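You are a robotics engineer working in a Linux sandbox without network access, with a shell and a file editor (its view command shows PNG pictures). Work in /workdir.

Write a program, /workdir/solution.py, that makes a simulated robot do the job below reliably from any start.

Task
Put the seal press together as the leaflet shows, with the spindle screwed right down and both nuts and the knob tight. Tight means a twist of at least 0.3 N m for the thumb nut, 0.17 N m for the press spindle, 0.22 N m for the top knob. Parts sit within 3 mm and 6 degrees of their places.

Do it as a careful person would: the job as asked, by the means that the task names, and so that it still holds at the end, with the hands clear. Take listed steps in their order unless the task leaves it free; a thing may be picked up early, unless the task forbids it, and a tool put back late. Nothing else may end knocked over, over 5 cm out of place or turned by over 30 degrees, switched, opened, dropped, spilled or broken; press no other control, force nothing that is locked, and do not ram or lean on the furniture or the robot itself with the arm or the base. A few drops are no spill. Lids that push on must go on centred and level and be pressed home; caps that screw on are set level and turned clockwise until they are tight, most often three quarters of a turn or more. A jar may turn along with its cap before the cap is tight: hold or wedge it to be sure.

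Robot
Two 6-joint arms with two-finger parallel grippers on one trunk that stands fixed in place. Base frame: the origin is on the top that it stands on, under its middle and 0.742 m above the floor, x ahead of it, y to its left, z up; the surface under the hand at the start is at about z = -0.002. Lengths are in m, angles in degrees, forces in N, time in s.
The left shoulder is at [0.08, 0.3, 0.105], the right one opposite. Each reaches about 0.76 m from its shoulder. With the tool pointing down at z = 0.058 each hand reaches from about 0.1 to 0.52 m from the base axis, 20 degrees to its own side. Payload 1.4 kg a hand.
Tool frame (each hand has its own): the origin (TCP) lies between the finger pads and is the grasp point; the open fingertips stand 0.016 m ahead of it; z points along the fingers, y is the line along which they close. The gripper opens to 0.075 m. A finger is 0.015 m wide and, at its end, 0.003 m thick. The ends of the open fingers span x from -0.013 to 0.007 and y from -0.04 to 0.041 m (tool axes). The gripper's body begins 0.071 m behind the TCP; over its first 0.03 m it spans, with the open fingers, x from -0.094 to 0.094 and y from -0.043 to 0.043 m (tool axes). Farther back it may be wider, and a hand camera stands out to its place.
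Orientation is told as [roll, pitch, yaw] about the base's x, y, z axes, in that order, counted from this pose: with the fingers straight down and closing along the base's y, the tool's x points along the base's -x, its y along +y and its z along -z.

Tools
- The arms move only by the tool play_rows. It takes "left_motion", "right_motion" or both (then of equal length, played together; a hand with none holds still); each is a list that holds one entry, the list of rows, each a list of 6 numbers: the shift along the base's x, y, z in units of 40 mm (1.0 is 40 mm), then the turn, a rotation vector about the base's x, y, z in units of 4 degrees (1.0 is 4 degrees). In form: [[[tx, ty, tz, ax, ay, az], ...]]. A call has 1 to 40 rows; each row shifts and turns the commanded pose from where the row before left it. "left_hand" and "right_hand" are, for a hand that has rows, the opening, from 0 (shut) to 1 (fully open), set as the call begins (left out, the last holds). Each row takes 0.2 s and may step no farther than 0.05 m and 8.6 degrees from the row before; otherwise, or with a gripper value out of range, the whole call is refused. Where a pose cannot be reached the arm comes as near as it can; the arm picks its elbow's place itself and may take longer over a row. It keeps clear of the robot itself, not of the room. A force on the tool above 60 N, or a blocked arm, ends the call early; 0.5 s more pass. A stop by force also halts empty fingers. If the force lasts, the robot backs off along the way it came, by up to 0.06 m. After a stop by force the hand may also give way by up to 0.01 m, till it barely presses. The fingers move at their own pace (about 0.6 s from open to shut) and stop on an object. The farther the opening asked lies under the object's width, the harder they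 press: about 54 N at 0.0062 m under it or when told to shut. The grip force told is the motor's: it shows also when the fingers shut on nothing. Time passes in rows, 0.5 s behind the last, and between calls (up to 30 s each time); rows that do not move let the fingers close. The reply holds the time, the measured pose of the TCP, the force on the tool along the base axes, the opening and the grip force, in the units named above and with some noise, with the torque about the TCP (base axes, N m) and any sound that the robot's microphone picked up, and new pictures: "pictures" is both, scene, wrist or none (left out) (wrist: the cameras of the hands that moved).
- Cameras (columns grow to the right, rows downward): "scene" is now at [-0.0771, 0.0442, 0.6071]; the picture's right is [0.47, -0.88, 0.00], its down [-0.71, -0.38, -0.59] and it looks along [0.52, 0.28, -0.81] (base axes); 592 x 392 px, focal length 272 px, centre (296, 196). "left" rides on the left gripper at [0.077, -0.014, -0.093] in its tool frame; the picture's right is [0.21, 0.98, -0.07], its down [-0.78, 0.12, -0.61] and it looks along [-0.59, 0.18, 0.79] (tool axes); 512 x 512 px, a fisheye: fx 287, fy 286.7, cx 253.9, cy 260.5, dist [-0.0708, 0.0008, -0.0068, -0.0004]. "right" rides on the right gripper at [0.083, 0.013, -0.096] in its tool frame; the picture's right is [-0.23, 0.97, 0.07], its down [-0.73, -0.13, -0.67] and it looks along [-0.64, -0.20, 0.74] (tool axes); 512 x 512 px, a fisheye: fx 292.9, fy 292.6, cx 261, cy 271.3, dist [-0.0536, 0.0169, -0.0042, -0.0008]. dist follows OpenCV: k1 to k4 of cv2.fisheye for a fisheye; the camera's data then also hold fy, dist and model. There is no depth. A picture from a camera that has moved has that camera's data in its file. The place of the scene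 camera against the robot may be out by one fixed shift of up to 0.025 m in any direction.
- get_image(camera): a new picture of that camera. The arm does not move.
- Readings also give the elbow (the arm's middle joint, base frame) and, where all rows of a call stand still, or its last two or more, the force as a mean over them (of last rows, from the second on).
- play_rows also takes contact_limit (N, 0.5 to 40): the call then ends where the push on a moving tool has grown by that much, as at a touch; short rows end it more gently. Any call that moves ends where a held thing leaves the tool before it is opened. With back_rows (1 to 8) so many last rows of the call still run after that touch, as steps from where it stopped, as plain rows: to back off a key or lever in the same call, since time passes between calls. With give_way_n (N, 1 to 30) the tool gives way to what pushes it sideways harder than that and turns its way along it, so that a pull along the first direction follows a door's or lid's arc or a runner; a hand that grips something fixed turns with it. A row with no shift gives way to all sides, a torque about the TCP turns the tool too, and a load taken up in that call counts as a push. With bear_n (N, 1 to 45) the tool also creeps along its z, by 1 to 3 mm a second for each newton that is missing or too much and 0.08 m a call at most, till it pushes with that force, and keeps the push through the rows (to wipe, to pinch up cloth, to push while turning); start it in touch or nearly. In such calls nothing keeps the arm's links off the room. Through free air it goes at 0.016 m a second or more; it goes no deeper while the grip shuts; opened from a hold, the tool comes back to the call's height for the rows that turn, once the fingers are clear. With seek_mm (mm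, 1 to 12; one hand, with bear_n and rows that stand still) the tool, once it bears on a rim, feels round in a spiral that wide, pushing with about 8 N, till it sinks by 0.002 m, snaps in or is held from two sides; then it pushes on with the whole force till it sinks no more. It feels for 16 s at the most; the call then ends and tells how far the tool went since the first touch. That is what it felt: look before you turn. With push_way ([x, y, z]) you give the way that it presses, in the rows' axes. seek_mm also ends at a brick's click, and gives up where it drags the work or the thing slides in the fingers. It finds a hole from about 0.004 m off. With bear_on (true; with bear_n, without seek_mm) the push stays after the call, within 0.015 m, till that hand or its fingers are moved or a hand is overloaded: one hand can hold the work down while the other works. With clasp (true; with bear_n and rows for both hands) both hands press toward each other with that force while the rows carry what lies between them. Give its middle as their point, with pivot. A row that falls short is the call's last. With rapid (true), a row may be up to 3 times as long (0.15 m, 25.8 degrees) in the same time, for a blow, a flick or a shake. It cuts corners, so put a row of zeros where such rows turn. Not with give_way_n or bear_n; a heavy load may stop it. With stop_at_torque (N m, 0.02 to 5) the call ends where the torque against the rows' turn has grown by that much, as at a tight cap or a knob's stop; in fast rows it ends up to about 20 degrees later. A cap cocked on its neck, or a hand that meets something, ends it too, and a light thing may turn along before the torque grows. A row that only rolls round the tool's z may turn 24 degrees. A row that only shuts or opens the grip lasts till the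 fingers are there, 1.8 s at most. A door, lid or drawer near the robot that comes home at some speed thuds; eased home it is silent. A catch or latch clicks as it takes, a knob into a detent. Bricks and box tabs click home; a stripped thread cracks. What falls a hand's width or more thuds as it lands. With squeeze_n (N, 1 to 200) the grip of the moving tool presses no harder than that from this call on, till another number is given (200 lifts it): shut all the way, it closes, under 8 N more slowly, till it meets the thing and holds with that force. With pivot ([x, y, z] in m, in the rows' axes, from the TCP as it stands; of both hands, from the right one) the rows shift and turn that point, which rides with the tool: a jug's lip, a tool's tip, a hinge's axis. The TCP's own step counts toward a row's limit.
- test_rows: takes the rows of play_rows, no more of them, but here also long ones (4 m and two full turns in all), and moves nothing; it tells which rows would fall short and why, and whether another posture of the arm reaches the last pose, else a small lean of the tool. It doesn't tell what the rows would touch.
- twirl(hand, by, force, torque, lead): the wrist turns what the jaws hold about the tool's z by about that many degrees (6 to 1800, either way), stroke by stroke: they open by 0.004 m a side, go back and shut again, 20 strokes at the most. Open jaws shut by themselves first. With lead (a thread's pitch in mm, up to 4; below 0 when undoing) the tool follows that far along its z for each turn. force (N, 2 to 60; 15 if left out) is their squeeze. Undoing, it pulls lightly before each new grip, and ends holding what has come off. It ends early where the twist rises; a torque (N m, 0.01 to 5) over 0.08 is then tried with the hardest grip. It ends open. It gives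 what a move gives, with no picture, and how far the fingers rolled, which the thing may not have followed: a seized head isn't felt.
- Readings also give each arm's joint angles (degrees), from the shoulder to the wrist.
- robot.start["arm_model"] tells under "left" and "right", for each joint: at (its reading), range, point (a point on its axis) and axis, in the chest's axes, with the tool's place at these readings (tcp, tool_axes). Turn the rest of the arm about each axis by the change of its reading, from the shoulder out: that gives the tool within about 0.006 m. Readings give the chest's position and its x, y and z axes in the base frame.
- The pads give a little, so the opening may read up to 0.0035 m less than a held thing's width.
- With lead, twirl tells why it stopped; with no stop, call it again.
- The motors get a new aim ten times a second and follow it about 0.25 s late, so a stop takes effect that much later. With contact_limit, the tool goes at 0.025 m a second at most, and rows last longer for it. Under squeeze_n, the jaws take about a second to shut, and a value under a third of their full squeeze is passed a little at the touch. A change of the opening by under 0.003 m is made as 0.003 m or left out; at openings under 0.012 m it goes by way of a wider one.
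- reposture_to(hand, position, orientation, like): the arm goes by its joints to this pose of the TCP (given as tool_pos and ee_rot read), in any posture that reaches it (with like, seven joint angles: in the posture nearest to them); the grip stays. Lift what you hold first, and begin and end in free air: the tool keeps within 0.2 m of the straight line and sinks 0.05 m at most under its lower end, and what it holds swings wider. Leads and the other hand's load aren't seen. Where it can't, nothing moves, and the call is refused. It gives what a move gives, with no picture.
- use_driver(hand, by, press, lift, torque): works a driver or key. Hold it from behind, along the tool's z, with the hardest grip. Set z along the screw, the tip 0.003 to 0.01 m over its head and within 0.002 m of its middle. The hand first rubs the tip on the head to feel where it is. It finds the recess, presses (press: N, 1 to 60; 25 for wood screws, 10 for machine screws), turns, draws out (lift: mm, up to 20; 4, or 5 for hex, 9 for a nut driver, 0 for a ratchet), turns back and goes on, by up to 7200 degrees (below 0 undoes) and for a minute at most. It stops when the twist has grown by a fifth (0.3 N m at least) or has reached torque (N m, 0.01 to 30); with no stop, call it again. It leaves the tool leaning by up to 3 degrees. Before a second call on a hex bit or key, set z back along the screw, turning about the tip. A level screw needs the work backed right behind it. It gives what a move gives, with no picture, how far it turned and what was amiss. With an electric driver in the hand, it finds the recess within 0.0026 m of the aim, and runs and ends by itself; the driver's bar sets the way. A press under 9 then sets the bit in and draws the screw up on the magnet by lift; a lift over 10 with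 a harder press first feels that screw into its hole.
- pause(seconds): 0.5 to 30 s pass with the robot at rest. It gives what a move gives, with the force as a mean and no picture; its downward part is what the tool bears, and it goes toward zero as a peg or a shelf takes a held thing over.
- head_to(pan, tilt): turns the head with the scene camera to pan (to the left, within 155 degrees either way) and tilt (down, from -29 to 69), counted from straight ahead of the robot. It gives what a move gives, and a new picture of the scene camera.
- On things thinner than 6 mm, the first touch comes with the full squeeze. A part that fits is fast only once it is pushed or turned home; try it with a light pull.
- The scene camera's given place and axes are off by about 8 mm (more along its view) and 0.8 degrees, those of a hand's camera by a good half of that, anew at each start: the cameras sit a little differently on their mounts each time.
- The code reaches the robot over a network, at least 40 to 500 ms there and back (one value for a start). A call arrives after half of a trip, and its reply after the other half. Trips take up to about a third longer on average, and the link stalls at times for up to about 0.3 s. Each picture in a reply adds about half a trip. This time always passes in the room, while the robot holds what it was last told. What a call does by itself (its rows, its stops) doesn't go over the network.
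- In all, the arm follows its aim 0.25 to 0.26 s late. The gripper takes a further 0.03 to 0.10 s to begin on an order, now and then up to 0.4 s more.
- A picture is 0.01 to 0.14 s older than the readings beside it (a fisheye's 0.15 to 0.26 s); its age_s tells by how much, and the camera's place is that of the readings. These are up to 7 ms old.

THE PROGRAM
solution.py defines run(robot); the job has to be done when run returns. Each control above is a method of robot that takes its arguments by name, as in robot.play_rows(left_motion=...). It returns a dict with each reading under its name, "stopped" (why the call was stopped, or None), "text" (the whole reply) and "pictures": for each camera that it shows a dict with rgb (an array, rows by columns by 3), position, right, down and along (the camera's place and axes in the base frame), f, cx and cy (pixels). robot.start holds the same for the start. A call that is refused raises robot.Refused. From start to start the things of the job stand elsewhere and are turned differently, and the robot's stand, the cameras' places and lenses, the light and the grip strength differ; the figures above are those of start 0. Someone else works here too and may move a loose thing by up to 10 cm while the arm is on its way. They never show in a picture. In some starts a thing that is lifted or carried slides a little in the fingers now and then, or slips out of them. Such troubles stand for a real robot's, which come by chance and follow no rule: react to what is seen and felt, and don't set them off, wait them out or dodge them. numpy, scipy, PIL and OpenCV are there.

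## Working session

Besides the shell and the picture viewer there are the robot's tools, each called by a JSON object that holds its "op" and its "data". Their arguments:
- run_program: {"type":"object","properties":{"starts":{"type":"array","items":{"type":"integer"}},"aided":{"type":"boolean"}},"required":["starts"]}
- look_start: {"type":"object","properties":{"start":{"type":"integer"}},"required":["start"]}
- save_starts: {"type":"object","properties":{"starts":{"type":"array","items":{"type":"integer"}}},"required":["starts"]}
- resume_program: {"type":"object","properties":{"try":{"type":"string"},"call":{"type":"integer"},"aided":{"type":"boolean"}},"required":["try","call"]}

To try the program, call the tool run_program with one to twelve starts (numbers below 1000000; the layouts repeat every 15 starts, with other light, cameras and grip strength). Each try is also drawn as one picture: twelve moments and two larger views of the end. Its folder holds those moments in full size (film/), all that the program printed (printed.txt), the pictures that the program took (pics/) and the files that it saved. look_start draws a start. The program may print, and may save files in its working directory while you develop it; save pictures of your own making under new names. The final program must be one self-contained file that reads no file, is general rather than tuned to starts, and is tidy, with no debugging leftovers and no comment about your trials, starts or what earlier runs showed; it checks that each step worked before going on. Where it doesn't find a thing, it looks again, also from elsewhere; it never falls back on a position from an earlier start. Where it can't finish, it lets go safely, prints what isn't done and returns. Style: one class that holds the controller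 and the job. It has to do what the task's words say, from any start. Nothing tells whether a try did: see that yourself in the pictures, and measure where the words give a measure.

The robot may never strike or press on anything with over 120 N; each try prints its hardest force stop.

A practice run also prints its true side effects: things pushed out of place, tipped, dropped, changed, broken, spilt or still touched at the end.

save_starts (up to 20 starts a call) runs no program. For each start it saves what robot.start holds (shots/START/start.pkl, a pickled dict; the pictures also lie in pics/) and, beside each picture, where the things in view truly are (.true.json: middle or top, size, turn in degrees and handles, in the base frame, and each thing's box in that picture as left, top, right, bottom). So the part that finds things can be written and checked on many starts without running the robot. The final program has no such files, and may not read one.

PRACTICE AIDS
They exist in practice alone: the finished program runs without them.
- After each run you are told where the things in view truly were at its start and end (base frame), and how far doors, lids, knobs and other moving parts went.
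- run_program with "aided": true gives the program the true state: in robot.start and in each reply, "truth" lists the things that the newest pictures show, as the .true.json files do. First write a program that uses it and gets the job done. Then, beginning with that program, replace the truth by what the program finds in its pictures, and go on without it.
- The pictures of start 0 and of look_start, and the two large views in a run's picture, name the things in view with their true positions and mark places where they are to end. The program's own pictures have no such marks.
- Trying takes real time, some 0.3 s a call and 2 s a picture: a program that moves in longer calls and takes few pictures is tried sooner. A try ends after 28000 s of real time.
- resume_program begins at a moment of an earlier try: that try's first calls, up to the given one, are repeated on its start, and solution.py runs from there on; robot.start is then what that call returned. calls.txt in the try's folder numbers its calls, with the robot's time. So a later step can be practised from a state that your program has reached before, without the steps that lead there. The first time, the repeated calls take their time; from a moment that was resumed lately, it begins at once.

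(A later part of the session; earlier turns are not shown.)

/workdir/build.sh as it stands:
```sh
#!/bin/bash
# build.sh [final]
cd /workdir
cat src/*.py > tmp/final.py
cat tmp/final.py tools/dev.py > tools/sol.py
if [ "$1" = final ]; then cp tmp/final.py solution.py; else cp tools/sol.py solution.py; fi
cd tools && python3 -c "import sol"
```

```bash
cd /workdir && cat src/30_fit.py src/35_detect.py src/40_arm.py
```

```text
# ---------------------------------------------------------------- fitting outlines

def cast(shape, eye, ways):
    """How far each ray goes, and which solid it meets first (-1 for none)."""
    depth, which = np.full(len(ways), np.inf), np.full(len(ways), -1)
    for index, part in enumerate(shape):
        towards = part.middle - eye
        near = np.flatnonzero(towards @ towards - (ways @ towards) ** 2 < part.radius ** 2)
        if len(near):
            slope = ways[near] @ part.planes[:, :3].T + 1e-12
            reach = -(part.planes[:, :3] @ eye + part.planes[:, 3]) / slope
            enter = np.where(slope < 0, reach, 0).max(1)
            hit = (enter < np.where(slope > 0, reach, np.inf).min(1)) & (enter < depth[near])
            depth[near[hit]], which[near[hit]] = enter[hit], index
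    return depth, which


def outline(shape, eye, around=()):
    """Visible points where the paint changes, with the outline's run, its outward way and the contrast to expect."""
    rims = []
    for index, part in enumerate(shape):
        front = (part.planes[:, :3] @ eye + part.planes[:, 3] > 0)[part.faces]
        rim = front[:, 0] != front[:, 1]
        rims.append((part.points[rim], part.runs[rim], np.full(rim.sum(), index)))
    points, runs, owner = map(np.concatenate, zip(*rims))
    outward = unit(np.cross(runs, points - eye))
    outward *= np.sign(((points - np.array([part.middle for part in shape])[owner]) * outward).sum(1))[:, None]
    sights = np.vstack([points + 0.4 * MM * outward, points - 0.2 * MM * outward]) - eye
    depth, which = (values.reshape(2, -1) for values in cast([*shape, *around], eye, unit(sights)))
    paints = np.array([part.paint for part in [*shape, *around]] + [""])
    seen = (depth[0] > norm(points - eye) - 1.2 * MM) & (paints[which[0]] != paints[owner]) & (which[1] == owner)
    return points[seen], runs[seen], outward[seen], np.where(np.isin(paints[owner[seen]], PALE), 5, 9)


def unshaded(colours, ground):
    """Stresses what a shadow on that ground can't explain."""
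    ground = unit(ground)
    return 2.2 * colours - 1.4 * ground * (colours * ground).sum(-1, keepdims=True)


def find_edges(picture, marks, frame, reach, free):
    """For each point of an outline, the likeliest edge in the picture within reach (pixels)."""
    points, runs, outward, contrast = marks
    if len(points) < 6:
        return None
    pixels, ahead, beside = project(picture, carry(frame, [points, points + runs / 10, points + 0.1 * MM * outward]))
    along = unit(ahead - pixels)
    across = along[:, ::-1] * [1, -1]
    gain = ((beside - pixels) * across).sum(1) / (0.1 * MM)
    length = np.minimum(10 * norm(ahead - pixels), 4)
    keep = (sample(free, pixels[None])[0] > 0) & (length > 0.15)
    if keep.sum() < 6:
        return None
    shown = length[keep].sum() / length.sum()
    points, outward, contrast, pixels, along, across, gain, length = (
        values[keep] for values in (points, outward, contrast, pixels, along, across, gain, length))
    steps = np.arange(-np.ceil(reach) - 1.5, np.ceil(reach) + 1.6, 0.5)
    line = pixels[:, None] + steps[:, None] * across[:, None]
    profile = sum(sample(picture["light"], line + side * along[:, None]) for side in (-1, 0, 1)) / 3
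    behind = np.where(gain[:, None] > 0, profile[:, -4:].mean(1), profile[:, :4].mean(1))[:, None]
    slope = norm(unshaded(profile[:, 2:] - profile[:, :-2], behind))
    tone = unshaded(160 * np.sqrt(profile + 0.01), np.sqrt(behind + 0.01))
    peak = (slope[:, 1:-1] >= slope[:, :-2]) & (slope[:, 1:-1] > slope[:, 2:]) & (sample(free, line)[:, 2:-2] > 0)
    strength = norm(tone[:, 3:-1] - tone[:, 1:-3]) * peak
    steps = steps[2:-2]
    rows, best = np.arange(len(pixels)), (strength ** 0.7 * np.exp(-(steps / reach) ** 2)).argmax(1)
    before, top, after = (slope[rows, best + step] for step in range(3))
    offset = steps[best] + np.clip(0.25 * (before - after) / np.minimum(before - 2 * top + after, -1e-9), -0.25, 0.25)
    return Record(pixels=pixels, across=across, length=length, shown=shown, offset=offset,
                  weight=length * np.clip(strength[rows, best] / contrast - 0.35, 0, 1),
                  slopes=np.c_[outward, np.cross(points, outward)] * gain[:, None])


def fit_outline(picture, marks, start, prior, doubt, reaches, free):
    """Moves an outline onto the picture's edges. Poses are in the camera's axes; doubt is the prior's covariance.
    The score is the share of the outline that shows; it has to show in every direction."""
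    belief = np.linalg.inv(doubt)
    frame, edges = start, None
    for reach in reaches:
        edges = find_edges(picture, marks, frame, reach, free)
        if edges is None:
            return None
        pull = belief @ gap(prior, frame)
        edges.miss = edges.offset
        for width in np.linspace(reach / 2, max(reach / 6, 0.45), 5):
            weight = edges.weight / 3 / (1 + (edges.miss / width) ** 2 / 2) ** 2 / max(width, 1.0) ** 2
            edges.knowledge = edges.slopes.T @ (edges.slopes * weight[:, None])
            step = np.linalg.solve(edges.knowledge + belief, edges.slopes.T @ (weight * edges.offset) - pull)
            edges.miss = edges.offset - edges.slopes @ step
        frame = nudge(frame, step)
    edges.frame = frame
    edges.support = edges.weight * np.exp(-edges.miss ** 2 / 2)
    facing = (edges.across @ turn(Z, np.arange(12) * 15 * DEG)[:, :2, 0].T) ** 4
    weakest = ((edges.support @ facing + 2) / (edges.length @ facing + 2)).min()
    edges.score = min(edges.support.sum() / edges.length.sum(), 1.5 * weakest)
    return edges


def square_vote(picture, frame):
    """A complex number whose angle is four times the turn of the spindle's square against that frame."""
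    tone, square, vote = np.sqrt(picture["light"]), SHAPES["spindle"][2], 0
    for spin in np.arange(30) * 3 * DEG:
        turned = frame @ turn(Z, spin)
        eye = inverse(turned)[:3, 3]
        seen = cast(SHAPES["spindle"], eye, unit(square.points - eye))[0] > norm(square.points - eye) - 0.5 * MM
        pixels, ahead = project(picture, carry(turned, [square.points[seen], (square.points + square.runs)[seen]]))
        along = unit(ahead - pixels)[:, None]
        line = pixels[:, None] + np.arange(-2, 3)[:, None] * along[..., ::-1] * [1, -1]
        before, after = sample(tone, line - along), sample(tone, line + along)
        sharpness = norm(np.diff(before + after, axis=1)).max(1) - norm(after - before).max(1)
        vote += max(sharpness.mean(), 0) ** 2 * np.exp(4j * spin)
    return vote


def blot(mask, picture, shape, frame, rim=3):
    """Clears a shape, given in the camera's axes, and a rim round it out of a mask."""
    for part in shape:
        points = carry(frame, np.vstack([part.corners, part.points[::3]]))
        points = unit(points[points[:, 2] > 0.005])
        if len(points) > 2:
            ring = points[cv2.convexHull(np.float32(points[:, :2] / points[:, 2:]), returnPoints=False).ravel()]
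            ring = np.linspace(ring, np.roll(ring, -1, 0), 8, axis=1).reshape(-1, 3)
            pixels = [project(picture, ring).round().astype(np.int32)]
            cv2.polylines(cv2.fillPoly(mask, pixels, 0), pixels, True, 0, 2 * rim)
    return mask



# ---------------------------------------------------------------- colours

PAINTS = {  # logarithms of red to green, of green to blue and of brightness to the table's: their means and spreads
    "black": ((0.12, 0.05, -1.8), (0.2, 0.22, 0.75)), "hole": ((0.7, 0.1, -2), (1.5, 0.8, 0.9)),
    "green": ((-0.3, 0.24, -1.7), (0.25, 0.24, 0.7)), "brass": ((0.55, 1.25, -0.8), (0.3, 0.5, 0.75)),
    "copper": ((1.17, 0.75, -1.15), (0.32, 0.42, 0.7)), "red": ((1.6, 0.1, -1.15), (0.45, 0.45, 0.7)),
    "steel": ((0.1, 0.05, -0.5), (0.22, 0.25, 0.9)), "square": ((0.08, 0, -0.35), (0.22, 0.25, 0.9)),
    "thread": ((0.08, 0, -0.1), (0.22, 0.25, 0.9)), "polish": ((0.17, 0, 0), (0.3, 0.3, 0.7)),
    "wood": ((0.5, 0.85, -0.6), (0.22, 0.45, 0.7)),
}


def tints(light, ground):
    """The colours as PAINTS gives them; half of the table's own tint is taken for the camera's cast."""
    light = light / np.sqrt(ground * ground.mean(-1, keepdims=True))
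    red, green, blue = np.moveaxis(np.log(light + 0.03 + 0.03 * light.mean(-1, keepdims=True)), -1, 0)
    return np.stack([red - green, green - blue, (red + green + blue) / 3], -1)


def paint_maps(picture, table, span):
    """How much each pixel looks like each paint (and unlike the table within span pixels of it), and like a rim."""
    filled = np.where(table[..., None], picture["rgb"], np.median(picture["rgb"][table > 0], 0).astype(np.uint8))
    ground = (cv2.medianBlur(filled, 2 * min(int(span), 120) + 1) / np.float32(160)) ** 2.2 + 1e-3
    tint, width = tints(picture["light"], ground), max(int(span / 40), 1) * 2 + 1
    plain = np.exp(-norm((tint - tints(ground, ground)) / np.float32([0.25, 0.3, 0.6])) ** 2)
    rough = np.clip(norm(cv2.morphologyEx(tint, cv2.MORPH_GRADIENT, np.ones((width, width)))) / 0.6 - 0.1, 0.05, 1)
    odd = {"polish": 1 - 0.4 * plain, "steel": rough, "thread": rough, "square": rough}
    return {"rim": rough, **{paint: odd.get(paint, 1 - 0.9 * plain) * np.exp(-norm((tint - mean) / spread) ** 2 / 6)
                             for paint, (mean, spread) in zip(PAINTS, np.float32(list(PAINTS.values())))}}


def top_points(shape, reach, count):
    """For each paint and for the rim, some points that show it from above within that reach of the origin."""
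    grid = np.stack(np.meshgrid(np.arange(-114, 115, 2), np.arange(-48, 49, 2), 0), -1)[:, :, 0] * MM
    ways = unit(grid.reshape(-1, 3) - 10 * Z)
    depth, which = cast(shape, 10 * Z, ways)
    rim = cv2.erode(np.uint8(which >= 0).reshape(grid.shape[:2]), np.ones((3, 3))).ravel() == 0
    near = np.random.default_rng(0).permutation(np.flatnonzero((which >= 0) & (norm(grid).ravel() < reach)))
    points, paints = 10 * Z + ways[near] * depth[near, None], np.array([part.paint for part in shape])[which[near]]
    groups = {"rim": rim[near], **{paint: paints == paint for paint in np.unique(paints)}}
    return {paint: points[group][:count] for paint, group in groups.items() if group.any()}


def paint_shares(picture, maps, probes, frames):
    """How well each paint bears out each of these poses (in the camera's axes)."""
    return np.array([sample(maps[paint], project(picture, carry(frames, points))).mean(1) for paint, points in probes.items()])


def leaflet_face(across, up):
    """Points of a leaflet of width 1, from the middle of its front edge."""
    return np.stack([across, 0.36 * up, 0.015 + 0.617 * up], -1)


def find_leaflet(picture, frame):
    """Pose and width of the leaflet, a sheet with print up to its edges that stands behind that frame and faces it."""
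    tone = np.log(picture["light"] + 0.02)
    paper = cv2.morphologyEx(tone, cv2.MORPH_CLOSE, np.ones((7, 7)))
    ink = np.float32((paper - tone).mean(2) > 0.15) * picture["free"]
    ink = np.minimum(4 * cv2.GaussianBlur(ink, (0, 0), 4), 1)
    run = np.linspace(-0.47, 0.47, 12)
    rim = np.vstack([np.c_[run, 0 * run + side][:, ::order] for side in (-0.5, 0.5) for order in (1, -1)])
    marks = leaflet_face(*np.vstack([rim * scale + [0, 0.5] for scale in (0.5, 0.8, 1.15, 0.985, 1.015)]).T)
    random, span = np.random.default_rng(0), np.array([0.3, 0.12, 15 * DEG, 0.07])
    guesses = random.uniform(-1, 1, (10000, 4))
    for spread in 0.15 * 0.8 ** np.arange(12):
        x, y, spin, width = ([0, 0.24, 0, 0.42] + span * guesses.clip(-1, 1)).T
        poses = shift(x, y) @ turn(Z, spin)
        pixels = project(picture, carry(frame @ poses, marks * width[:, None, None]))
        inks, tones = sample(ink, pixels).reshape(-1, 5, len(rim)), sample(paper, pixels).reshape(-1, 5, len(rim), 3)
        edge = np.minimum(norm(tones[:, 3] - tones[:, 4]), 1) ** 0.5 * sample(picture["free"], pixels[:, -len(rim):])
        order = np.argsort(-(inks[:, 0] + inks[:, 1] - inks[:, 2] + 2 * edge).mean(1))[:100]
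        guesses = np.vstack([guesses[order], guesses[order.repeat(20)] + spread * random.normal(size=(2000, 4))])
    return poses[order[0]], width[order[0]]

# ---------------------------------------------------------------- the arms

BONES = (((0, 0, 0), Z), ((0.02, 0, 0), Y), ((0, 0, 0.264), Y), ((-0.06, 0, 0.245), Y), ((0, 0, 0.074), -X), ((0, 0, 0), Z))
HAND = shift(0.044, 0, 0.1663)
LIMITS = np.array([[-145, -85, 30, -86, -85, -115], [145, 115, 160, 86, 85, 115]]) * DEG
HOME = np.array([0, 24.8, 73, 82.2, 0, 0]) * DEG
PARKING = np.array([30, -35, 115, 84, 0, 0]) * DEG
MASSES = ((1, 1.2, (0, 0, 0.13)), (2, 0.85, (-0.03, 0, 0.12)), (3, 0.8, (0, 0, 0.066)), (5, 0.5, (0, 0, 0.076)))
DEAD_BAND = np.array([0.17, 0.29, 0.16, 0.52, 0.47, 0.58]) * DEG  # how far a joint trails its aim
PLAY = np.array([0.11, 0.05, 0.02, 0.04, 0.04, 0.04]) * DEG  # the share of that which the readings don't show
FULL_OPENING = 0.075
BLOCKED = 19  # a force that the joints' friction can't explain
FORK = 0.013  # the opening for pushing a part
STEEPEST = 47 * DEG  # how far the hand may lean where it grips on the table
PALM = [box("finger", 100, 92, -100, -65, -44)]
LIMBS = {1: [box("robot", 76, 90, -35, 300, spacing=20)], 2: [box("robot", 76, 80, -35, 280, -60, spacing=20)],
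         3: [box("robot", 130, 76, -30, 110, -25, spacing=20)],
         6: [box("robot", 200, 130, -160, -45, 3, spacing=20), box("robot", 66, 110, -45, 16, -26, spacing=20)]}
NECK = [lathe("robot", [(58, -20), (58, 25)], sides=12), lathe("robot", [(36, 0), (36, 110)], sides=12),
        *moved([lathe("robot", [(26, 0), (26, 450)], sides=12)], shift(z=0.08) @ turn(Y, -19 * DEG))]
TABLE = [box("table", 3000, 3000, -200, 0, spacing=500)]


def beads(start, end, count, radius):
    return np.c_[np.linspace(start, end, count), np.full(count, radius)] * MM


ARM_BEADS = {1: beads((0, 0, 130), (0, 0, 264), 3, 42), 2: beads((-60, 0, 0), (-60, 0, 245), 6, 38),
             3: beads((-55, 0, 70), (0, 0, 70), 2, 42), 5: beads((0, 0, 25), (0, 0, 60), 2, 36)}
HAND_BEADS = np.vstack([*(beads((-82, y, -79), (-8, y, -79), 4, 14) for y in (-32, -11, 11, 32)),
                        beads((15, 0, -100), (60, 0, -100), 3, 12)])
FINGER_BEADS = np.vstack([beads((5, 1.5, 13), (5, 2, -12), 6, 1.5), beads((-4, 1.5, 13), (-26, 2, -12), 7, 1.5),
                          beads((4, 3, 2), (4, 5, -12), 3, 2.5), beads((-12, 3, 2), (-25, 5, -12), 3, 2.5),
                          *(beads((x, y, -20), (far, out, -56), 5, 4) for x, far in ((2, 2), (-14, -31), (-30, -64))
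                            for y, out in ((5, 8), (7, 21)))])


def skeleton(joints):
    """The frames of the six links and of the tool, from the arm's foot."""
    frames = [np.eye(4)]
    for (bone, axis), angle in zip(BONES, np.moveaxis(joints, -1, 0)):
        frames.append(frames[-1] @ shift(*bone) @ turn(axis, angle))
    return frames[1:] + [frames[-1] @ HAND]


def fold(radius, height):
    """Shoulder and elbow angles that put the end of the forearm there."""
    upper, fore = 0.264, np.hypot(0.06, 0.245)
    bend = np.arccos(np.clip((radius ** 2 + height ** 2 - upper ** 2 - fore ** 2) / (2 * upper * fore), -1, 1))
    shoulder = np.arctan2(radius, height) - np.arctan2(fore * np.sin(bend), upper + fore * np.cos(bend))
    return shoulder, bend + np.arctan2(0.06, 0.245)


def solve_joints(tool):
    wrist = (tool @ inverse(HAND))[..., :3, 3]
    swing = heading(wrist)
    axes = turn(Z, -swing) @ tool
    pitch = np.arctan2(axes[..., 0, 2], axes[..., 2, 2]) % (2 * np.pi)
    lean, roll = np.arcsin(np.clip(axes[..., 1, 2], -1, 1)), np.arctan2(axes[..., 1, 0], axes[..., 1, 1])
    shoulder, elbow = fold(norm(wrist[..., :2]) - 0.02 - 0.074 * np.sin(pitch), wrist[..., 2] - 0.074 * np.cos(pitch))
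    return np.stack([swing, shoulder, elbow, pitch - shoulder - elbow, lean, roll], -1)


def joint_room(joints):
    return np.minimum(joints - LIMITS[0], LIMITS[1] - joints).min(-1)


def weight_torques(joints):
    frames, torques = skeleton(joints), np.zeros(np.shape(joints))
    for link, mass, centre in MASSES:
        centre = (frames[link] @ shift(*centre))[..., :3, 3]
        for joint in range(1, min(link, 4) + 1):
            lever, axis = centre - frames[joint][..., :3, 3], frames[joint][..., :3, :3] @ BONES[joint][1]
            torques[..., joint] += 9.81 * mass * (lever[..., 0] * axis[..., 1] - lever[..., 1] * axis[..., 0])
    return torques


def hoist(joints, height, radius):
    """The posture with the end of the forearm at least that high and at most that far out."""
    radius_now, _, height_now = skeleton(joints * [0, 1, 1, 1, 1, 1])[3][:3, 3]
    shoulder, elbow = fold(min(radius_now, radius) - 0.02, max(height_now, height))
    return np.array([joints[0], shoulder, elbow, min(joints[1:4].sum() - shoulder - elbow, 80 * DEG), *joints[4:]])


def spread_rows(corners, stride=1.0):
    """Postures, one for each row, along straight lines of the joints; they begin and end gently."""
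    fine = np.vstack([np.linspace(start, end, 12) for start, end in zip(corners, corners[1:])])
    tools = skeleton(fine)[-1]
    steps = gap(tools[:-1], tools[1:])
    effort = np.r_[0, np.cumsum(np.maximum(norm(steps[:, :3]) / 0.046, norm(steps[:, 3:]) / (7.5 * DEG)))]
    count = int(effort[-1] / stride + min(2.4, 1 + 2 * effort[-1]))
    speed = np.minimum(np.minimum(np.arange(count), np.arange(count)[::-1]) * 0.4 + 0.45, 1)
    marks = np.cumsum(speed) / speed.sum() * effort[-1]
    return np.stack([np.interp(marks, effort, column) for column in fine.T], -1)


def room_between(points, radii, solids, enough=0.04):
    """For each set of beads, its distance from the nearest solid."""
    room = np.full(points.shape[:-1], enough)
    radii = np.broadcast_to(radii, room.shape)
    low, high = points.min((0, 1)) - enough - radii.max(), points.max((0, 1)) + enough + radii.max()
    for part in solids:
        if (part.corners.max(0) > low).all() and (part.corners.min(0) < high).all():
            near = ((points - part.middle) ** 2) @ np.ones(3) < (part.radius + radii + enough) ** 2
            outside = (points[near] @ part.planes[:, :3].T + part.planes[:, 3]).max(1)
            room[near] = np.minimum(room[near], outside - radii[near])
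    return room.min(1)
```

```bash
cd /workdir && ./build.sh && cat tools/opt.py && rm -rf tmp/src_ctx11 && cp -r src tmp/src_ctx11 && df -h /workdir | tail -1 && du -sh runs
```

```text
OPT.update(trace="locate make_ready take seize put_down shove turn_over staging drag bring set_on set_right hover pass_gate push_home start_thread is_fast screw_down tighten height_on_seat let_go")
/dev/vda        252G   12G   70G  15% /
9.9G	runs
```

{"op": "run_program", "data": {"starts": [78,80,81,82,83,84,85,86,87,88,1063,1105], "aided": true}}

```text
start 78: the program ran to its end; ended at 1334 s after 747 calls; force stops 0; side effects: none; picture: runs/036_start78/film.png
truly, at the start (base frame, m): counter die middle [0.211, -0.237, 0.007], turned -135.0 degrees; spring sleeve middle [0.346, -0.497, 0.015], turned 87.0 degrees; spring sleeve middle [0.163, 0.009, 0.015], turned -61.0 degrees; die plate middle [0.43, -0.106, 0.015], turned -154.0 degrees; press bridge middle [0.222, 0.254, 0.009], turned -57.0 degrees; fly arm middle [0.49, -0.261, 0.011], turned -96.0 degrees; thumb nut middle [0.314, 0.162, 0.006], turned -79.0 degrees; thumb nut middle [0.191, -0.397, 0.006], turned -86.0 degrees; press spindle middle [0.326, -0.385, 0.013], turned 143.0 degrees; top knob middle [0.086, 0.015, 0.012], turned 138.0 degrees; spindle block middle [0.37, -0.282, 0.015], turned -81.0 degrees; leaflet middle [0.622, -0.007, 0.122], turned -84.0 degrees
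truly, at the end (base frame, m): counter die middle [0.309, -0.098, 0.023], turned -115.0 degrees; spring sleeve middle [0.304, -0.033, 0.038], turned -176.0 degrees; spring sleeve middle [0.315, -0.161, 0.038], turned 168.0 degrees; die plate middle [0.31, -0.098, 0.058], turned -84.0 degrees; press bridge middle [0.31, -0.096, 0.096], turned -85.0 degrees; fly arm middle [0.31, -0.096, 0.143], turned -113.0 degrees; thumb nut middle [0.316, -0.161, 0.111], turned 85.0 degrees; thumb nut middle [0.304, -0.033, 0.111], turned 170.0 degrees; press spindle middle [0.31, -0.096, 0.112], turned 156.0 degrees; top knob middle [0.31, -0.096, 0.153], turned -130.0 degrees; spindle block middle [0.37, -0.282, 0.015], turned -81.0 degrees
The seal press is put together.

start 80: the program ran to its end; ended at 1376 s after 881 calls; force stops 0; side effects: none; picture: runs/036_start80/film.png
truly, at the start (base frame, m): counter die middle [0.387, -0.062, 0.003], turned 96.0 degrees; spring sleeve middle [0.611, -0.351, 0.011], turned 87.0 degrees; spring sleeve middle [0.348, 0.103, 0.011], turned 4.0 degrees; die plate middle [0.212, -0.172, 0.011], turned -55.0 degrees; press bridge middle [0.235, 0.207, 0.005], turned 44.0 degrees; fly arm middle [0.516, -0.134, 0.008], turned -43.0 degrees; thumb nut middle [0.408, -0.155, 0.002], turned -49.0 degrees; thumb nut middle [0.353, -0.292, 0.002], turned -6.0 degrees; press spindle middle [0.446, -0.263, 0.033], turned 62.0 degrees; top knob middle [0.239, 0.016, 0.008], turned 142.0 degrees; spindle block middle [0.446, -0.263, 0.012], turned -39.0 degrees; leaflet middle [0.54, 0.13, 0.121], turned -52.0 degrees
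truly, at the end (base frame, m): counter die middle [0.31, -0.131, 0.019], turned 92.0 degrees; spring sleeve middle [0.271, -0.083, 0.033], turned 156.0 degrees; spring sleeve middle [0.348, -0.178, 0.033], turned 81.0 degrees; die plate middle [0.311, -0.13, 0.053], turned 128.0 degrees; press bridge middle [0.311, -0.131, 0.088], turned -51.0 degrees; fly arm middle [0.31, -0.131, 0.133], turned 47.0 degrees; thumb nut middle [0.349, -0.178, 0.103], turned -120.0 degrees; thumb nut middle [0.272, -0.083, 0.103], turned -23.0 degrees; press spindle middle [0.311, -0.131, 0.104], turned -43.0 degrees; top knob middle [0.311, -0.131, 0.144], turned 111.0 degrees; spindle block middle [0.448, -0.263, 0.012], turned -39.0 degrees
The seal press is put together.

start 81: the program ran to its end; ended at 1932 s after 948 calls; force stops 1, the hardest at 60 N; side effects: none; picture: runs/036_start81/film.png
truly, at the start (base frame, m): counter die middle [0.391, 0.502, 0.002], turned -108.0 degrees; spring sleeve middle [0.128, 0.117, 0.009], turned 46.0 degrees; spring sleeve middle [0.246, -0.142, 0.009], turned 171.0 degrees; die plate middle [0.119, 0.528, 0.009], turned 140.0 degrees; press bridge middle [0.198, 0.405, 0.004], turned 167.0 degrees; fly arm middle [0.37, 0.152, 0.006], turned 125.0 degrees; thumb nut middle [0.132, -0.017, 0.001], turned -54.0 degrees; thumb nut middle [0.246, 0.011, 0.001], turned 98.0 degrees; press spindle middle [0.325, -0.035, 0.03], turned -30.0 degrees; top knob middle [0.396, 0.306, 0.006], turned 93.0 degrees; leaflet middle [0.599, 0.12, 0.135], turned -88.0 degrees; spindle block middle [0.325, -0.035, 0.01], turned -55.0 degrees
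truly, at the end (base frame, m): counter die middle [0.263, 0.192, 0.017], turned -166.0 degrees; spring sleeve middle [0.262, 0.251, 0.03], turned -127.0 degrees; die plate middle [0.262, 0.192, 0.049], turned -91.0 degrees; press bridge middle [0.262, 0.191, 0.084], turned 89.0 degrees; fly arm middle [0.262, 0.191, 0.127], turned 116.0 degrees; thumb nut middle [0.263, 0.251, 0.098], turned 102.0 degrees; thumb nut middle [0.262, 0.133, 0.098], turned -157.0 degrees; press spindle middle [0.262, 0.191, 0.099], turned 117.0 degrees; top knob middle [0.262, 0.191, 0.137], turned -180.0 degrees; spindle block middle [0.327, -0.037, 0.01], turned -54.0 degrees
Trouble: the left arm stopped in row 6 (left hand): the held thing left the tool; the commanded pose is now the measured one.
Trouble: the left arm stopped in row 5 (left hand): the force on the tool passed its limit at 60 N (the readings are from after the stop); the commanded pose is now the measured one.
The seal press is put together.

start 82: the program ran to its end; ended at 1697 s after 1090 calls; force stops 0; side effects: none; picture: runs/036_start82/film.png
truly, at the start (base frame, m): counter die middle [0.469, -0.339, 0.007], turned -168.0 degrees; spring sleeve middle [0.114, -0.125, 0.015], turned 160.0 degrees; spring sleeve middle [0.714, -0.287, 0.015], turned -159.0 degrees; die plate middle [0.148, 0.004, 0.015], turned -56.0 degrees; press bridge middle [0.224, 0.128, 0.009], turned -61.0 degrees; fly arm middle [0.27, -0.292, 0.011], turned -52.0 degrees; thumb nut middle [0.295, -0.194, 0.006], turned -138.0 degrees; thumb nut middle [0.449, -0.117, 0.006], turned 138.0 degrees; press spindle middle [0.536, -0.175, 0.014], turned -16.0 degrees; top knob middle [0.324, -0.031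, 0.012], turned 123.0 degrees; spindle block middle [0.505, -0.255, 0.016], turned -47.0 degrees; leaflet middle [0.62, 0.058, 0.126], turned -46.0 degrees
truly, at the end (base frame, m): counter die middle [0.338, -0.14, 0.023], turned -108.0 degrees; spring sleeve middle [0.386, -0.183, 0.038], turned 120.0 degrees; spring sleeve middle [0.292, -0.097, 0.038], turned -95.0 degrees; die plate middle [0.338, -0.14, 0.058], turned 137.0 degrees; press bridge middle [0.34, -0.141, 0.095], turned 137.0 degrees; fly arm middle [0.339, -0.141, 0.141], turned 57.0 degrees; thumb nut middle [0.385, -0.183, 0.11], turned -113.0 degrees; thumb nut middle [0.292, -0.098, 0.11], turned -144.0 degrees; press spindle middle [0.34, -0.141, 0.111], turned -31.0 degrees; top knob middle [0.34, -0.141, 0.152], turned 84.0 degrees; spindle block middle [0.505, -0.255, 0.016], turned -47.0 degrees
Trouble: the nut does not catch its thread.
The seal press is put together.

start 83: the program ran to its end; ended at 1708 s after 903 calls; force stops 0; side effects: none; picture: runs/036_start83/film.png
truly, at the start (base frame, m): counter die middle [0.62, -0.306, -0.001], turned 92.0 degrees; spring sleeve middle [0.172, -0.124, 0.007], turned -172.0 degrees; spring sleeve middle [0.237, 0.183, 0.007], turned -78.0 degrees; die plate middle [0.255, 0.071, 0.007], turned 94.0 degrees; press bridge middle [0.412, -0.039, 0.001], turned 21.0 degrees; fly arm middle [0.64, -0.176, 0.003], turned 127.0 degrees; thumb nut middle [0.36, -0.267, -0.002], turned 170.0 degrees; thumb nut middle [0.333, -0.333, -0.002], turned 118.0 degrees; press spindle middle [0.487, -0.093, 0.027], turned 66.0 degrees; top knob middle [0.252, -0.24, 0.004], turned 144.0 degrees; spindle block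 middle [0.487, -0.093, 0.007], turned -25.0 degrees; leaflet middle [0.581, 0.097, 0.123], turned -42.0 degrees
truly, at the end (base frame, m): counter die middle [0.314, -0.12, 0.014], turned 132.0 degrees; spring sleeve middle [0.356, -0.161, 0.027], turned 142.0 degrees; spring sleeve middle [0.275, -0.081, 0.027], turned -107.0 degrees; die plate middle [0.316, -0.121, 0.045], turned -45.0 degrees; press bridge middle [0.316, -0.121, 0.079], turned -45.0 degrees; fly arm middle [0.316, -0.12, 0.121], turned 173.0 degrees; thumb nut middle [0.356, -0.161, 0.093], turned 127.0 degrees; thumb nut middle [0.274, -0.08, 0.093], turned 89.0 degrees; press spindle middle [0.316, -0.121, 0.093], turned 173.0 degrees; top knob middle [0.316, -0.121, 0.131], turned 80.0 degrees
Trouble: the sleeve is not where it was.
The seal press is put together.

start 84: the program ran to its end; ended at 1656 s after 895 calls; force stops 0; side effects: none; picture: runs/036_start84/film.png
truly, at the start (base frame, m): counter die middle [0.137, 0.217, 0.001], turned -115.0 degrees; spring sleeve middle [0.322, 0.116, 0.009], turned -2.0 degrees; spring sleeve middle [0.178, -0.019, 0.009], turned 123.0 degrees; die plate middle [0.363, 0.521, 0.009], turned -5.0 degrees; press bridge middle [0.672, 0.302, 0.003], turned 101.0 degrees; fly arm middle [0.181, 0.356, 0.006], turned -49.0 degrees; thumb nut middle [0.297, 0.418, 0.0], turned 141.0 degrees; thumb nut middle [0.128, 0.07, 0.0], turned -145.0 degrees; press spindle middle [0.394, 0.113, 0.008], turned 157.0 degrees; top knob middle [0.439, 0.325, 0.006], turned 68.0 degrees; leaflet middle [0.537, 0.022, 0.115], turned -137.0 degrees; spindle block middle [0.209, 0.074, 0.01], turned -145.0 degrees
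truly, at the end (base frame, m): counter die middle [0.332, 0.231, 0.017], turned -145.0 degrees; spring sleeve middle [0.287, 0.188, 0.032], turned -32.0 degrees; die plate middle [0.332, 0.23, 0.052], turned 44.0 degrees; press bridge middle [0.332, 0.231, 0.088], turned -136.0 degrees; fly arm middle [0.332, 0.23, 0.135], turned -4.0 degrees; thumb nut middle [0.286, 0.188, 0.104], turned 22.0 degrees; thumb nut middle [0.378, 0.274, 0.104], turned -159.0 degrees; press spindle middle [0.332, 0.231, 0.105], turned 87.0 degrees; top knob middle [0.332, 0.231, 0.145], turned -136.0 degrees; spindle block middle [0.209, 0.074, 0.01], turned -145.0 degrees
Trouble: the nut is not where it was.
Trouble: the left arm stopped in row 6 (left hand): the held thing left the tool; the commanded pose is now the measured one.
The seal press is put together.

start 85: the program ran to its end; ended at 2727 s after 1063 calls; force stops 0; side effects: none; picture: runs/036_start85/film.png
truly, at the start (base frame, m): counter die middle [0.096, 0.003, 0.005], turned -123.0 degrees; spring sleeve middle [0.167, 0.353, 0.013], turned -7.0 degrees; spring sleeve middle [0.654, 0.269, 0.013], turned 40.0 degrees; die plate middle [0.517, 0.397, 0.013], turned 158.0 degrees; press bridge middle [0.4, 0.494, 0.007], turned -173.0 degrees; fly arm middle [0.205, -0.097, 0.009], turned 61.0 degrees; thumb nut middle [0.17, 0.127, 0.004], turned 145.0 degrees; thumb nut middle [0.091, 0.115, 0.004], turned -99.0 degrees; press spindle middle [0.316, 0.027, 0.034], turned -170.0 degrees; top knob middle [0.255, 0.252, 0.01], turned 85.0 degrees; spindle block middle [0.316, 0.027, 0.013], turned -156.0 degrees; leaflet middle [0.596, 0.014, 0.139], turned -135.0 degrees
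truly, at the end (base frame, m): spring sleeve middle [0.273, 0.167, 0.035], turned -112.0 degrees; die plate middle [0.316, 0.21, 0.055], turned -135.0 degrees; press bridge middle [0.317, 0.21, 0.091], turned -135.0 degrees; fly arm middle [0.205, -0.097, 0.009], turned 61.0 degrees; thumb nut middle [0.273, 0.167, 0.106], turned -106.0 degrees; thumb nut middle [0.361, 0.254, 0.106], turned 65.0 degrees; press spindle middle [0.316, 0.027, 0.034], turned -170.0 degrees; top knob middle [0.255, 0.252, 0.01], turned 85.0 degrees; spindle block middle [0.316, 0.027, 0.013], turned -156.0 degrees
Trouble: the spindle is not to be found.
Trouble: the spindle is not to be found.
Trouble: the spindle is not to be found.
Trouble: the spindle is not to be found.
Trouble: the spindle is not to be found.
Trouble: the spindle is not to be found.
Trouble: the spindle is not to be found.
Trouble: the spindle is not to be found.
Trouble: the spindle is not to be found.
Trouble: the spindle is not to be found.
Trouble: the spindle is not to be found.
Trouble: the spindle is not to be found.
Trouble: the spindle is not to be found.
Trouble: the spindle is not to be found.
Stopped: the spindle could not be fitted. Not fitted: spindle, fly arm, knob

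start 86: the program ran to its end; ended at 2108 s after 1136 calls; force stops 0; side effects: none; picture: runs/036_start86/film.png
truly, at the start (base frame, m): counter die middle [0.524, -0.326, 0.009], turned 15.0 degrees; spring sleeve middle [0.133, -0.016, 0.017], turned 29.0 degrees; spring sleeve middle [0.669, -0.254, 0.017], turned 30.0 degrees; die plate middle [0.308, 0.097, 0.017], turned 152.0 degrees; press bridge middle [0.115, -0.135, 0.011], turned 148.0 degrees; fly arm middle [0.468, -0.057, 0.014], turned 168.0 degrees; thumb nut middle [0.192, 0.053, 0.008], turned 45.0 degrees; thumb nut middle [0.571, -0.267, 0.008], turned -21.0 degrees; press spindle middle [0.596, -0.141, 0.016], turned 15.0 degrees; top knob middle [0.246, 0.244, 0.014], turned -96.0 degrees; spindle block middle [0.494, -0.224, 0.018], turned -17.0 degrees; leaflet middle [0.553, 0.114, 0.134], turned -42.0 degrees
truly, at the end (base frame, m): counter die middle [0.338, -0.133, 0.026], turned 142.0 degrees; spring sleeve middle [0.387, -0.176, 0.04], turned -30.0 degrees; spring sleeve middle [0.289, -0.091, 0.04], turned 47.0 degrees; die plate middle [0.338, -0.133, 0.061], turned 140.0 degrees; press bridge middle [0.338, -0.134, 0.099], turned -41.0 degrees; fly arm middle [0.338, -0.133, 0.146], turned -128.0 degrees; thumb nut middle [0.387, -0.175, 0.114], turned -68.0 degrees; thumb nut middle [0.289, -0.091, 0.114], turned 9.0 degrees; press spindle middle [0.338, -0.134, 0.115], turned 51.0 degrees; top knob middle [0.338, -0.134, 0.157], turned -29.0 degrees; spindle block middle [0.494, -0.224, 0.018], turned -17.0 degrees
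Trouble: the right arm stopped in row 1 (right hand): the held thing left the tool; the commanded pose is now the measured one.
Trouble: the spindle is not where it was.
The seal press is put together.

start 87: the program ran to its end; ended at 1550 s after 907 calls; force stops 0; side effects: none; picture: runs/036_start87/film.png
truly, at the start (base frame, m): counter die middle [0.521, -0.504, 0.005], turned 30.0 degrees; spring sleeve middle [0.174, 0.084, 0.013], turned -28.0 degrees; die plate middle [0.448, -0.115, 0.013], turned -54.0 degrees; press bridge middle [0.165, -0.096, 0.007], turned -152.0 degrees; fly arm middle [0.738, -0.32, 0.01], turned -104.0 degrees; thumb nut middle [0.258, -0.364, 0.004], turned 70.0 degrees; thumb nut middle [0.07, 0.048, 0.004], turned -2.0 degrees; press spindle middle [0.516, -0.415, 0.012], turned -74.0 degrees; top knob middle [0.256, 0.004, 0.01], turned 149.0 degrees; spindle block middle [0.536, -0.348, 0.014], turned -69.0 degrees; leaflet middle [0.587, -0.007, 0.133], turned -54.0 degrees
truly, at the end (base frame, m): counter die middle [0.355, -0.21, 0.021], turned 68.0 degrees; spring sleeve middle [0.316, -0.163, 0.035], turned -167.0 degrees; spring sleeve middle [0.394, -0.258, 0.035], turned -103.0 degrees; die plate middle [0.354, -0.21, 0.055], turned -51.0 degrees; press bridge middle [0.355, -0.209, 0.09], turned 129.0 degrees; fly arm middle [0.355, -0.209, 0.135], turned -135.0 degrees; thumb nut middle [0.394, -0.257, 0.105], turned -8.0 degrees; thumb nut middle [0.316, -0.163, 0.105], turned -81.0 degrees; press spindle middle [0.355, -0.209, 0.105], turned 45.0 degrees; top knob middle [0.355, -0.209, 0.145], turned 153.0 degrees; spindle block middle [0.536, -0.348, 0.014], turned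 -69.0 degrees
The seal press is put together.

start 88: the program ran to its end; ended at 1550 s after 856 calls; force stops 0; side effects: none; picture: runs/036_start88/film.png
truly, at the start (base frame, m): counter die middle [0.11, 0.085, 0.006], turned -139.0 degrees; spring sleeve middle [0.07, -0.089, 0.014], turned 166.0 degrees; spring sleeve middle [0.486, -0.433, 0.014], turned 65.0 degrees; die plate middle [0.497, -0.27, 0.014], turned -88.0 degrees; press bridge middle [0.316, 0.217, 0.008], turned -145.0 degrees; fly arm middle [0.421, -0.078, 0.011], turned 57.0 degrees; thumb nut middle [0.262, -0.279, 0.005], turned -168.0 degrees; thumb nut middle [0.33, -0.388, 0.005], turned -103.0 degrees; press spindle middle [0.411, -0.215, 0.013], turned 3.0 degrees; top knob middle [0.204, -0.08, 0.011], turned -142.0 degrees; spindle block middle [0.348, -0.308, 0.015], turned 36.0 degrees; leaflet middle [0.654, -0.142, 0.133], turned -85.0 degrees
truly, at the end (base frame, m): counter die middle [0.298, -0.119, 0.022], turned 155.0 degrees; spring sleeve middle [0.304, -0.18, 0.036], turned 131.0 degrees; spring sleeve middle [0.292, -0.056, 0.036], turned 127.0 degrees; die plate middle [0.298, -0.117, 0.056], turned -85.0 degrees; press bridge middle [0.298, -0.117, 0.092], turned -84.0 degrees; fly arm middle [0.298, -0.117, 0.138], turned 13.0 degrees; thumb nut middle [0.303, -0.179, 0.107], turned -22.0 degrees; thumb nut middle [0.292, -0.056, 0.107], turned 81.0 degrees; press spindle middle [0.298, -0.117, 0.108], turned 103.0 degrees; top knob middle [0.298, -0.117, 0.148], turned 49.0 degrees; spindle block middle [0.348, -0.308, 0.015], turned 36.0 degrees
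Trouble: the plate is not where it was.
The seal press is put together.

start 1063: the program ran to its end; ended at 1493 s after 915 calls; force stops 0; side effects: none; picture: runs/036_start1063/film.png
truly, at the start (base frame, m): counter die middle [0.11, 0.085, 0.006], turned -139.0 degrees; spring sleeve middle [0.07, -0.089, 0.014], turned 166.0 degrees; spring sleeve middle [0.486, -0.433, 0.014], turned 65.0 degrees; die plate middle [0.497, -0.27, 0.014], turned -88.0 degrees; press bridge middle [0.316, 0.217, 0.008], turned -145.0 degrees; fly arm middle [0.421, -0.078, 0.011], turned 57.0 degrees; thumb nut middle [0.262, -0.279, 0.005], turned -168.0 degrees; thumb nut middle [0.33, -0.388, 0.005], turned -103.0 degrees; press spindle middle [0.411, -0.215, 0.013], turned 3.0 degrees; top knob middle [0.204, -0.08, 0.011], turned -142.0 degrees; spindle block middle [0.348, -0.308, 0.015], turned 36.0 degrees; leaflet middle [0.654, -0.142, 0.133], turned -85.0 degrees
truly, at the end (base frame, m): counter die middle [0.297, -0.117, 0.022], turned 159.0 degrees; spring sleeve middle [0.303, -0.18, 0.036], turned 127.0 degrees; spring sleeve middle [0.292, -0.055, 0.036], turned -128.0 degrees; die plate middle [0.298, -0.118, 0.056], turned -85.0 degrees; press bridge middle [0.298, -0.118, 0.092], turned -85.0 degrees; fly arm middle [0.298, -0.118, 0.138], turned 83.0 degrees; thumb nut middle [0.303, -0.179, 0.107], turned -37.0 degrees; thumb nut middle [0.292, -0.056, 0.107], turned 55.0 degrees; press spindle middle [0.298, -0.118, 0.108], turned 83.0 degrees; top knob middle [0.298, -0.118, 0.148], turned -9.0 degrees; spindle block middle [0.348, -0.308, 0.015], turned 36.0 degrees
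The seal press is put together.

start 1105: the program ran to its end; ended at 2081 s after 1594 calls; force stops 0; side effects: none; picture: runs/036_start1105/film.png
truly, at the start (base frame, m): counter die middle [0.096, 0.003, 0.005], turned -123.0 degrees; spring sleeve middle [0.167, 0.353, 0.013], turned -7.0 degrees; spring sleeve middle [0.654, 0.269, 0.013], turned 40.0 degrees; die plate middle [0.517, 0.397, 0.013], turned 158.0 degrees; press bridge middle [0.4, 0.494, 0.007], turned -173.0 degrees; fly arm middle [0.205, -0.097, 0.009], turned 61.0 degrees; thumb nut middle [0.17, 0.127, 0.004], turned 145.0 degrees; thumb nut middle [0.091, 0.115, 0.004], turned -99.0 degrees; press spindle middle [0.316, 0.027, 0.034], turned -170.0 degrees; top knob middle [0.255, 0.252, 0.01], turned 85.0 degrees; spindle block middle [0.316, 0.027, 0.013], turned -156.0 degrees; leaflet middle [0.596, 0.014, 0.139], turned -135.0 degrees
truly, at the end (base frame, m): counter die middle [0.317, 0.21, 0.023], turned -121.0 degrees; spring sleeve middle [0.273, 0.167, 0.035], turned -136.0 degrees; spring sleeve middle [0.361, 0.254, 0.035], turned 25.0 degrees; die plate middle [0.317, 0.21, 0.055], turned -135.0 degrees; press bridge middle [0.317, 0.21, 0.091], turned -135.0 degrees; fly arm middle [0.317, 0.21, 0.136], turned 156.0 degrees; thumb nut middle [0.273, 0.167, 0.106], turned -94.0 degrees; thumb nut middle [0.361, 0.254, 0.106], turned 67.0 degrees; press spindle middle [0.317, 0.21, 0.106], turned 66.0 degrees; top knob middle [0.255, 0.252, 0.01], turned 85.0 degrees; spindle block middle [0.317, 0.026, 0.013], turned -156.0 degrees
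Trouble: the left arm met something.
Trouble: the left arm met something.
Trouble: the left arm met something.
Trouble: the left arm met something.
Trouble: the left arm met something.
Trouble: the left arm met something.
Trouble: the left arm met something.
Trouble: the left arm met something.
Trouble: the left arm met something.
Trouble: the left arm met something.
Trouble: the left arm met something.
Trouble: the left arm met something.
Trouble: the left arm met something.
Trouble: the left arm met something.
Stopped: the knob could not be fitted. Not fitted: knob
```

```bash
cd /workdir && grep -n "spindle\|block" runs/036_start85/dev.txt | cut -c1-170 | head -50
```

```text
14:[3 6s] see cand block face 0 m 0.00 sc 0.59 col 0.51 sh 1.00 len 102 [320. 0. -3.]
15:[3 6s] see cand block face 0 m 0.00 sc 0.55 col 0.50 sh 1.00 len 101 [312. 24. -3.]
16:[3 6s] see cand block face 0 m 0.00 sc 0.48 col 0.43 sh 0.83 len 85 [296. -8. -3.]
86:[3 6s] see cand spindle face 90 m 15.71 sc 0.58 col 0.57 sh 0.94 len 76 [432. 515. 13.]
87:[3 6s] see cand spindle face 90 m 0.00 sc 0.46 col 0.10 sh 1.00 len 77 [512. 493. 13.]
88:[3 6s] see cand spindle face 90 m 15.92 sc 0.61 col 0.65 sh 0.99 len 79 [364. 45. 13.]
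89:[3 6s] see cand spindle face 90 m 16.69 sc 0.68 col 0.33 sh 0.98 len 78 [364. -37. 13.]
90:[3 6s] see cand spindle face 90 m 16.93 sc 0.63 col 0.53 sh 1.00 len 77 [384. 3. 13.]
91:[3 6s] see cand spindle face 90 m 17.52 sc 0.67 col 0.36 sh 1.00 len 80 [312. 45. 13.]
92:[3 6s] see cand spindle face 90 m 14.13 sc 0.62 col 0.36 sh 0.99 len 80 [345. 25. 13.]
93:[3 6s] see cand spindle face 90 m 0.00 sc 0.47 col 0.31 sh 0.99 len 80 [335. -57. 13.]
94:[3 6s] FOUND spindle True face 90 sc 0.67 col 0.36 len 80 chi 0 [351. 25. 13.] err [28. 1. -20.8] true [0.316 0.027 0.034] yaw -170.0 tilt 0
95:[3 6s] not found ['bridge' 'block' 'sleeve']
120:[15 41s] see cand block face 0 m 9.88 sc 0.66 col 0.40 sh 0.81 len 204 [28. 448. -3.]
121:[15 41s] see cand block face 0 m 0.00 sc 0.52 col 0.38 sh 1.00 len 240 [56. 476. -3.]
122:[15 41s] see cand block face 0 m 0.00 sc 0.52 col 0.39 sh 1.00 len 232 [16. 520. -3.]
123:[15 41s] FOUND block True face 0 sc 0.66 col 0.40 len 204 chi 12 [14. 461. 17.] err [-301.9 434.5 4.3] true [0.316 0.027 0.013] yaw -156.0 tilt 0
182:[68 127s]   see block no sc 0.28 sh 0.98 len 275 d 0.27 chi -1 [2.9 1.3 1.5 2.9 -2.8 -0.9] err [-302.2 434.5 4.8] true [0.316 0.027 0.013] yaw -156.0 tilt 0
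185:[68 127s]   see cand block face 0 m 0.00 sc 0.56 col 0.23 sh 1.00 len 239 [96. 516. -2.]
186:[68 127s]   see cand block face 0 m 0.00 sc 0.51 col 0.21 sh 1.00 len 224 [120. 540. -2.]
187:[68 127s]   see cand block face 0 m 0.00 sc 0.50 col 0.19 sh 0.71 len 184 [72. 492. -2.]
188:[68 127s]   not found ['block' 'sleeve']
247:[121 212s]   not found ['block']
327:[255 396s]   not found ['block']
360:[334 500s]    see spindle no sc 0.30 sh 0.13 len 37 d 0.19 chi -1 [0.7 2.4 3.4 0. -0.3 -0.] err [13.3 6.5 -20.4] true [0.316 0.027 0.034] yaw -170.0 tilt 0
384:[353 526s]   not found ['block']
442:[387 581s]   not found ['block']
508:[460 756s]   not found ['block']
564:[556 960s] === MARK spindle cpu 69 wall 1078
567:[556 960s] > height_on_seat spindle 0
569:[556 960s] > make_ready spindle 0
570:[556 960s]  > locate spindle
576:[558 964s]   not found ['block' 'spindle']
577:[558 964s]   see spindle no sc 0.24 sh 1.00 len 295 d 0.19 chi -1 [-2.6 -4.7 -2.4 -3.6 1.7 -0.4] err [12.7 7.4 -20.2] true [0.316 0.027 0.034] yaw -170.0 tilt 0
582:[560 970s]   see cand spindle face 90 m 0.00 sc 0.45 col 0.26 sh 1.00 len 261 [290. 32. 14.]
583:[560 970s]   not found ['block' 'spindle']
593:[562 979s]   see cand spindle face 90 m 16.13 sc 0.61 col 0.65 sh 0.99 len 79 [348. 53. 14.]
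594:[562 979s]   see cand spindle face 90 m 16.91 sc 0.68 col 0.35 sh 0.98 len 77 [348. -29. 14.]
595:[562 979s]   see cand spindle face 90 m 16.67 sc 0.66 col 0.30 sh 1.00 len 82 [335. 28. 14.]
596:[562 979s]   see cand spindle face 90 m 15.10 sc 0.62 col 0.45 sh 1.00 len 81 [311. 7. 14.]
597:[562 979s]   see cand spindle face 90 m 13.34 sc 0.60 col 0.22 sh 1.00 len 80 [369. 65. 14.]
598:[562 979s]   see cand spindle face 90 m 13.48 sc 0.61 col 0.22 sh 1.00 len 82 [284. 49. 14.]
599:[562 979s]   see cand spindle face 90 m 13.14 sc 0.63 col 0.31 sh 1.00 len 84 [348. -1. 14.]
600:[562 979s]   FOUND spindle True face 90 sc 0.68 col 0.35 len 77 chi 1 [339. 11. 14.] err [24.8 -22.8 -20.3] true [0.316 0.027 0.034] yaw -170.0 tilt 0
601:[562 979s]   not found ['block']
603:[564 986s]   not found ['block' 'spindle']
604:[564 986s]   see spindle no sc 0.28 sh 1.00 len 298 d 0.22 chi -1 [-1.7 -4.9 2. -9.7 -1.7 0.5] err [24.8 -22.8 -20.3] true [0.316 0.027 0.034] yaw -170.0 tilt 0
612:[566 996s]   not found ['block' 'spindle']
613:[568 1003s]   see cand spindle face 90 m 0.00 sc 0.49 col 0.23 sh 0.70 len 173 [297. 56. 14.]
614:[568 1003s]   see cand spindle face 90 m 0.00 sc 0.47 col 0.21 sh 0.80 len 202 [313. 3. 14.]
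```

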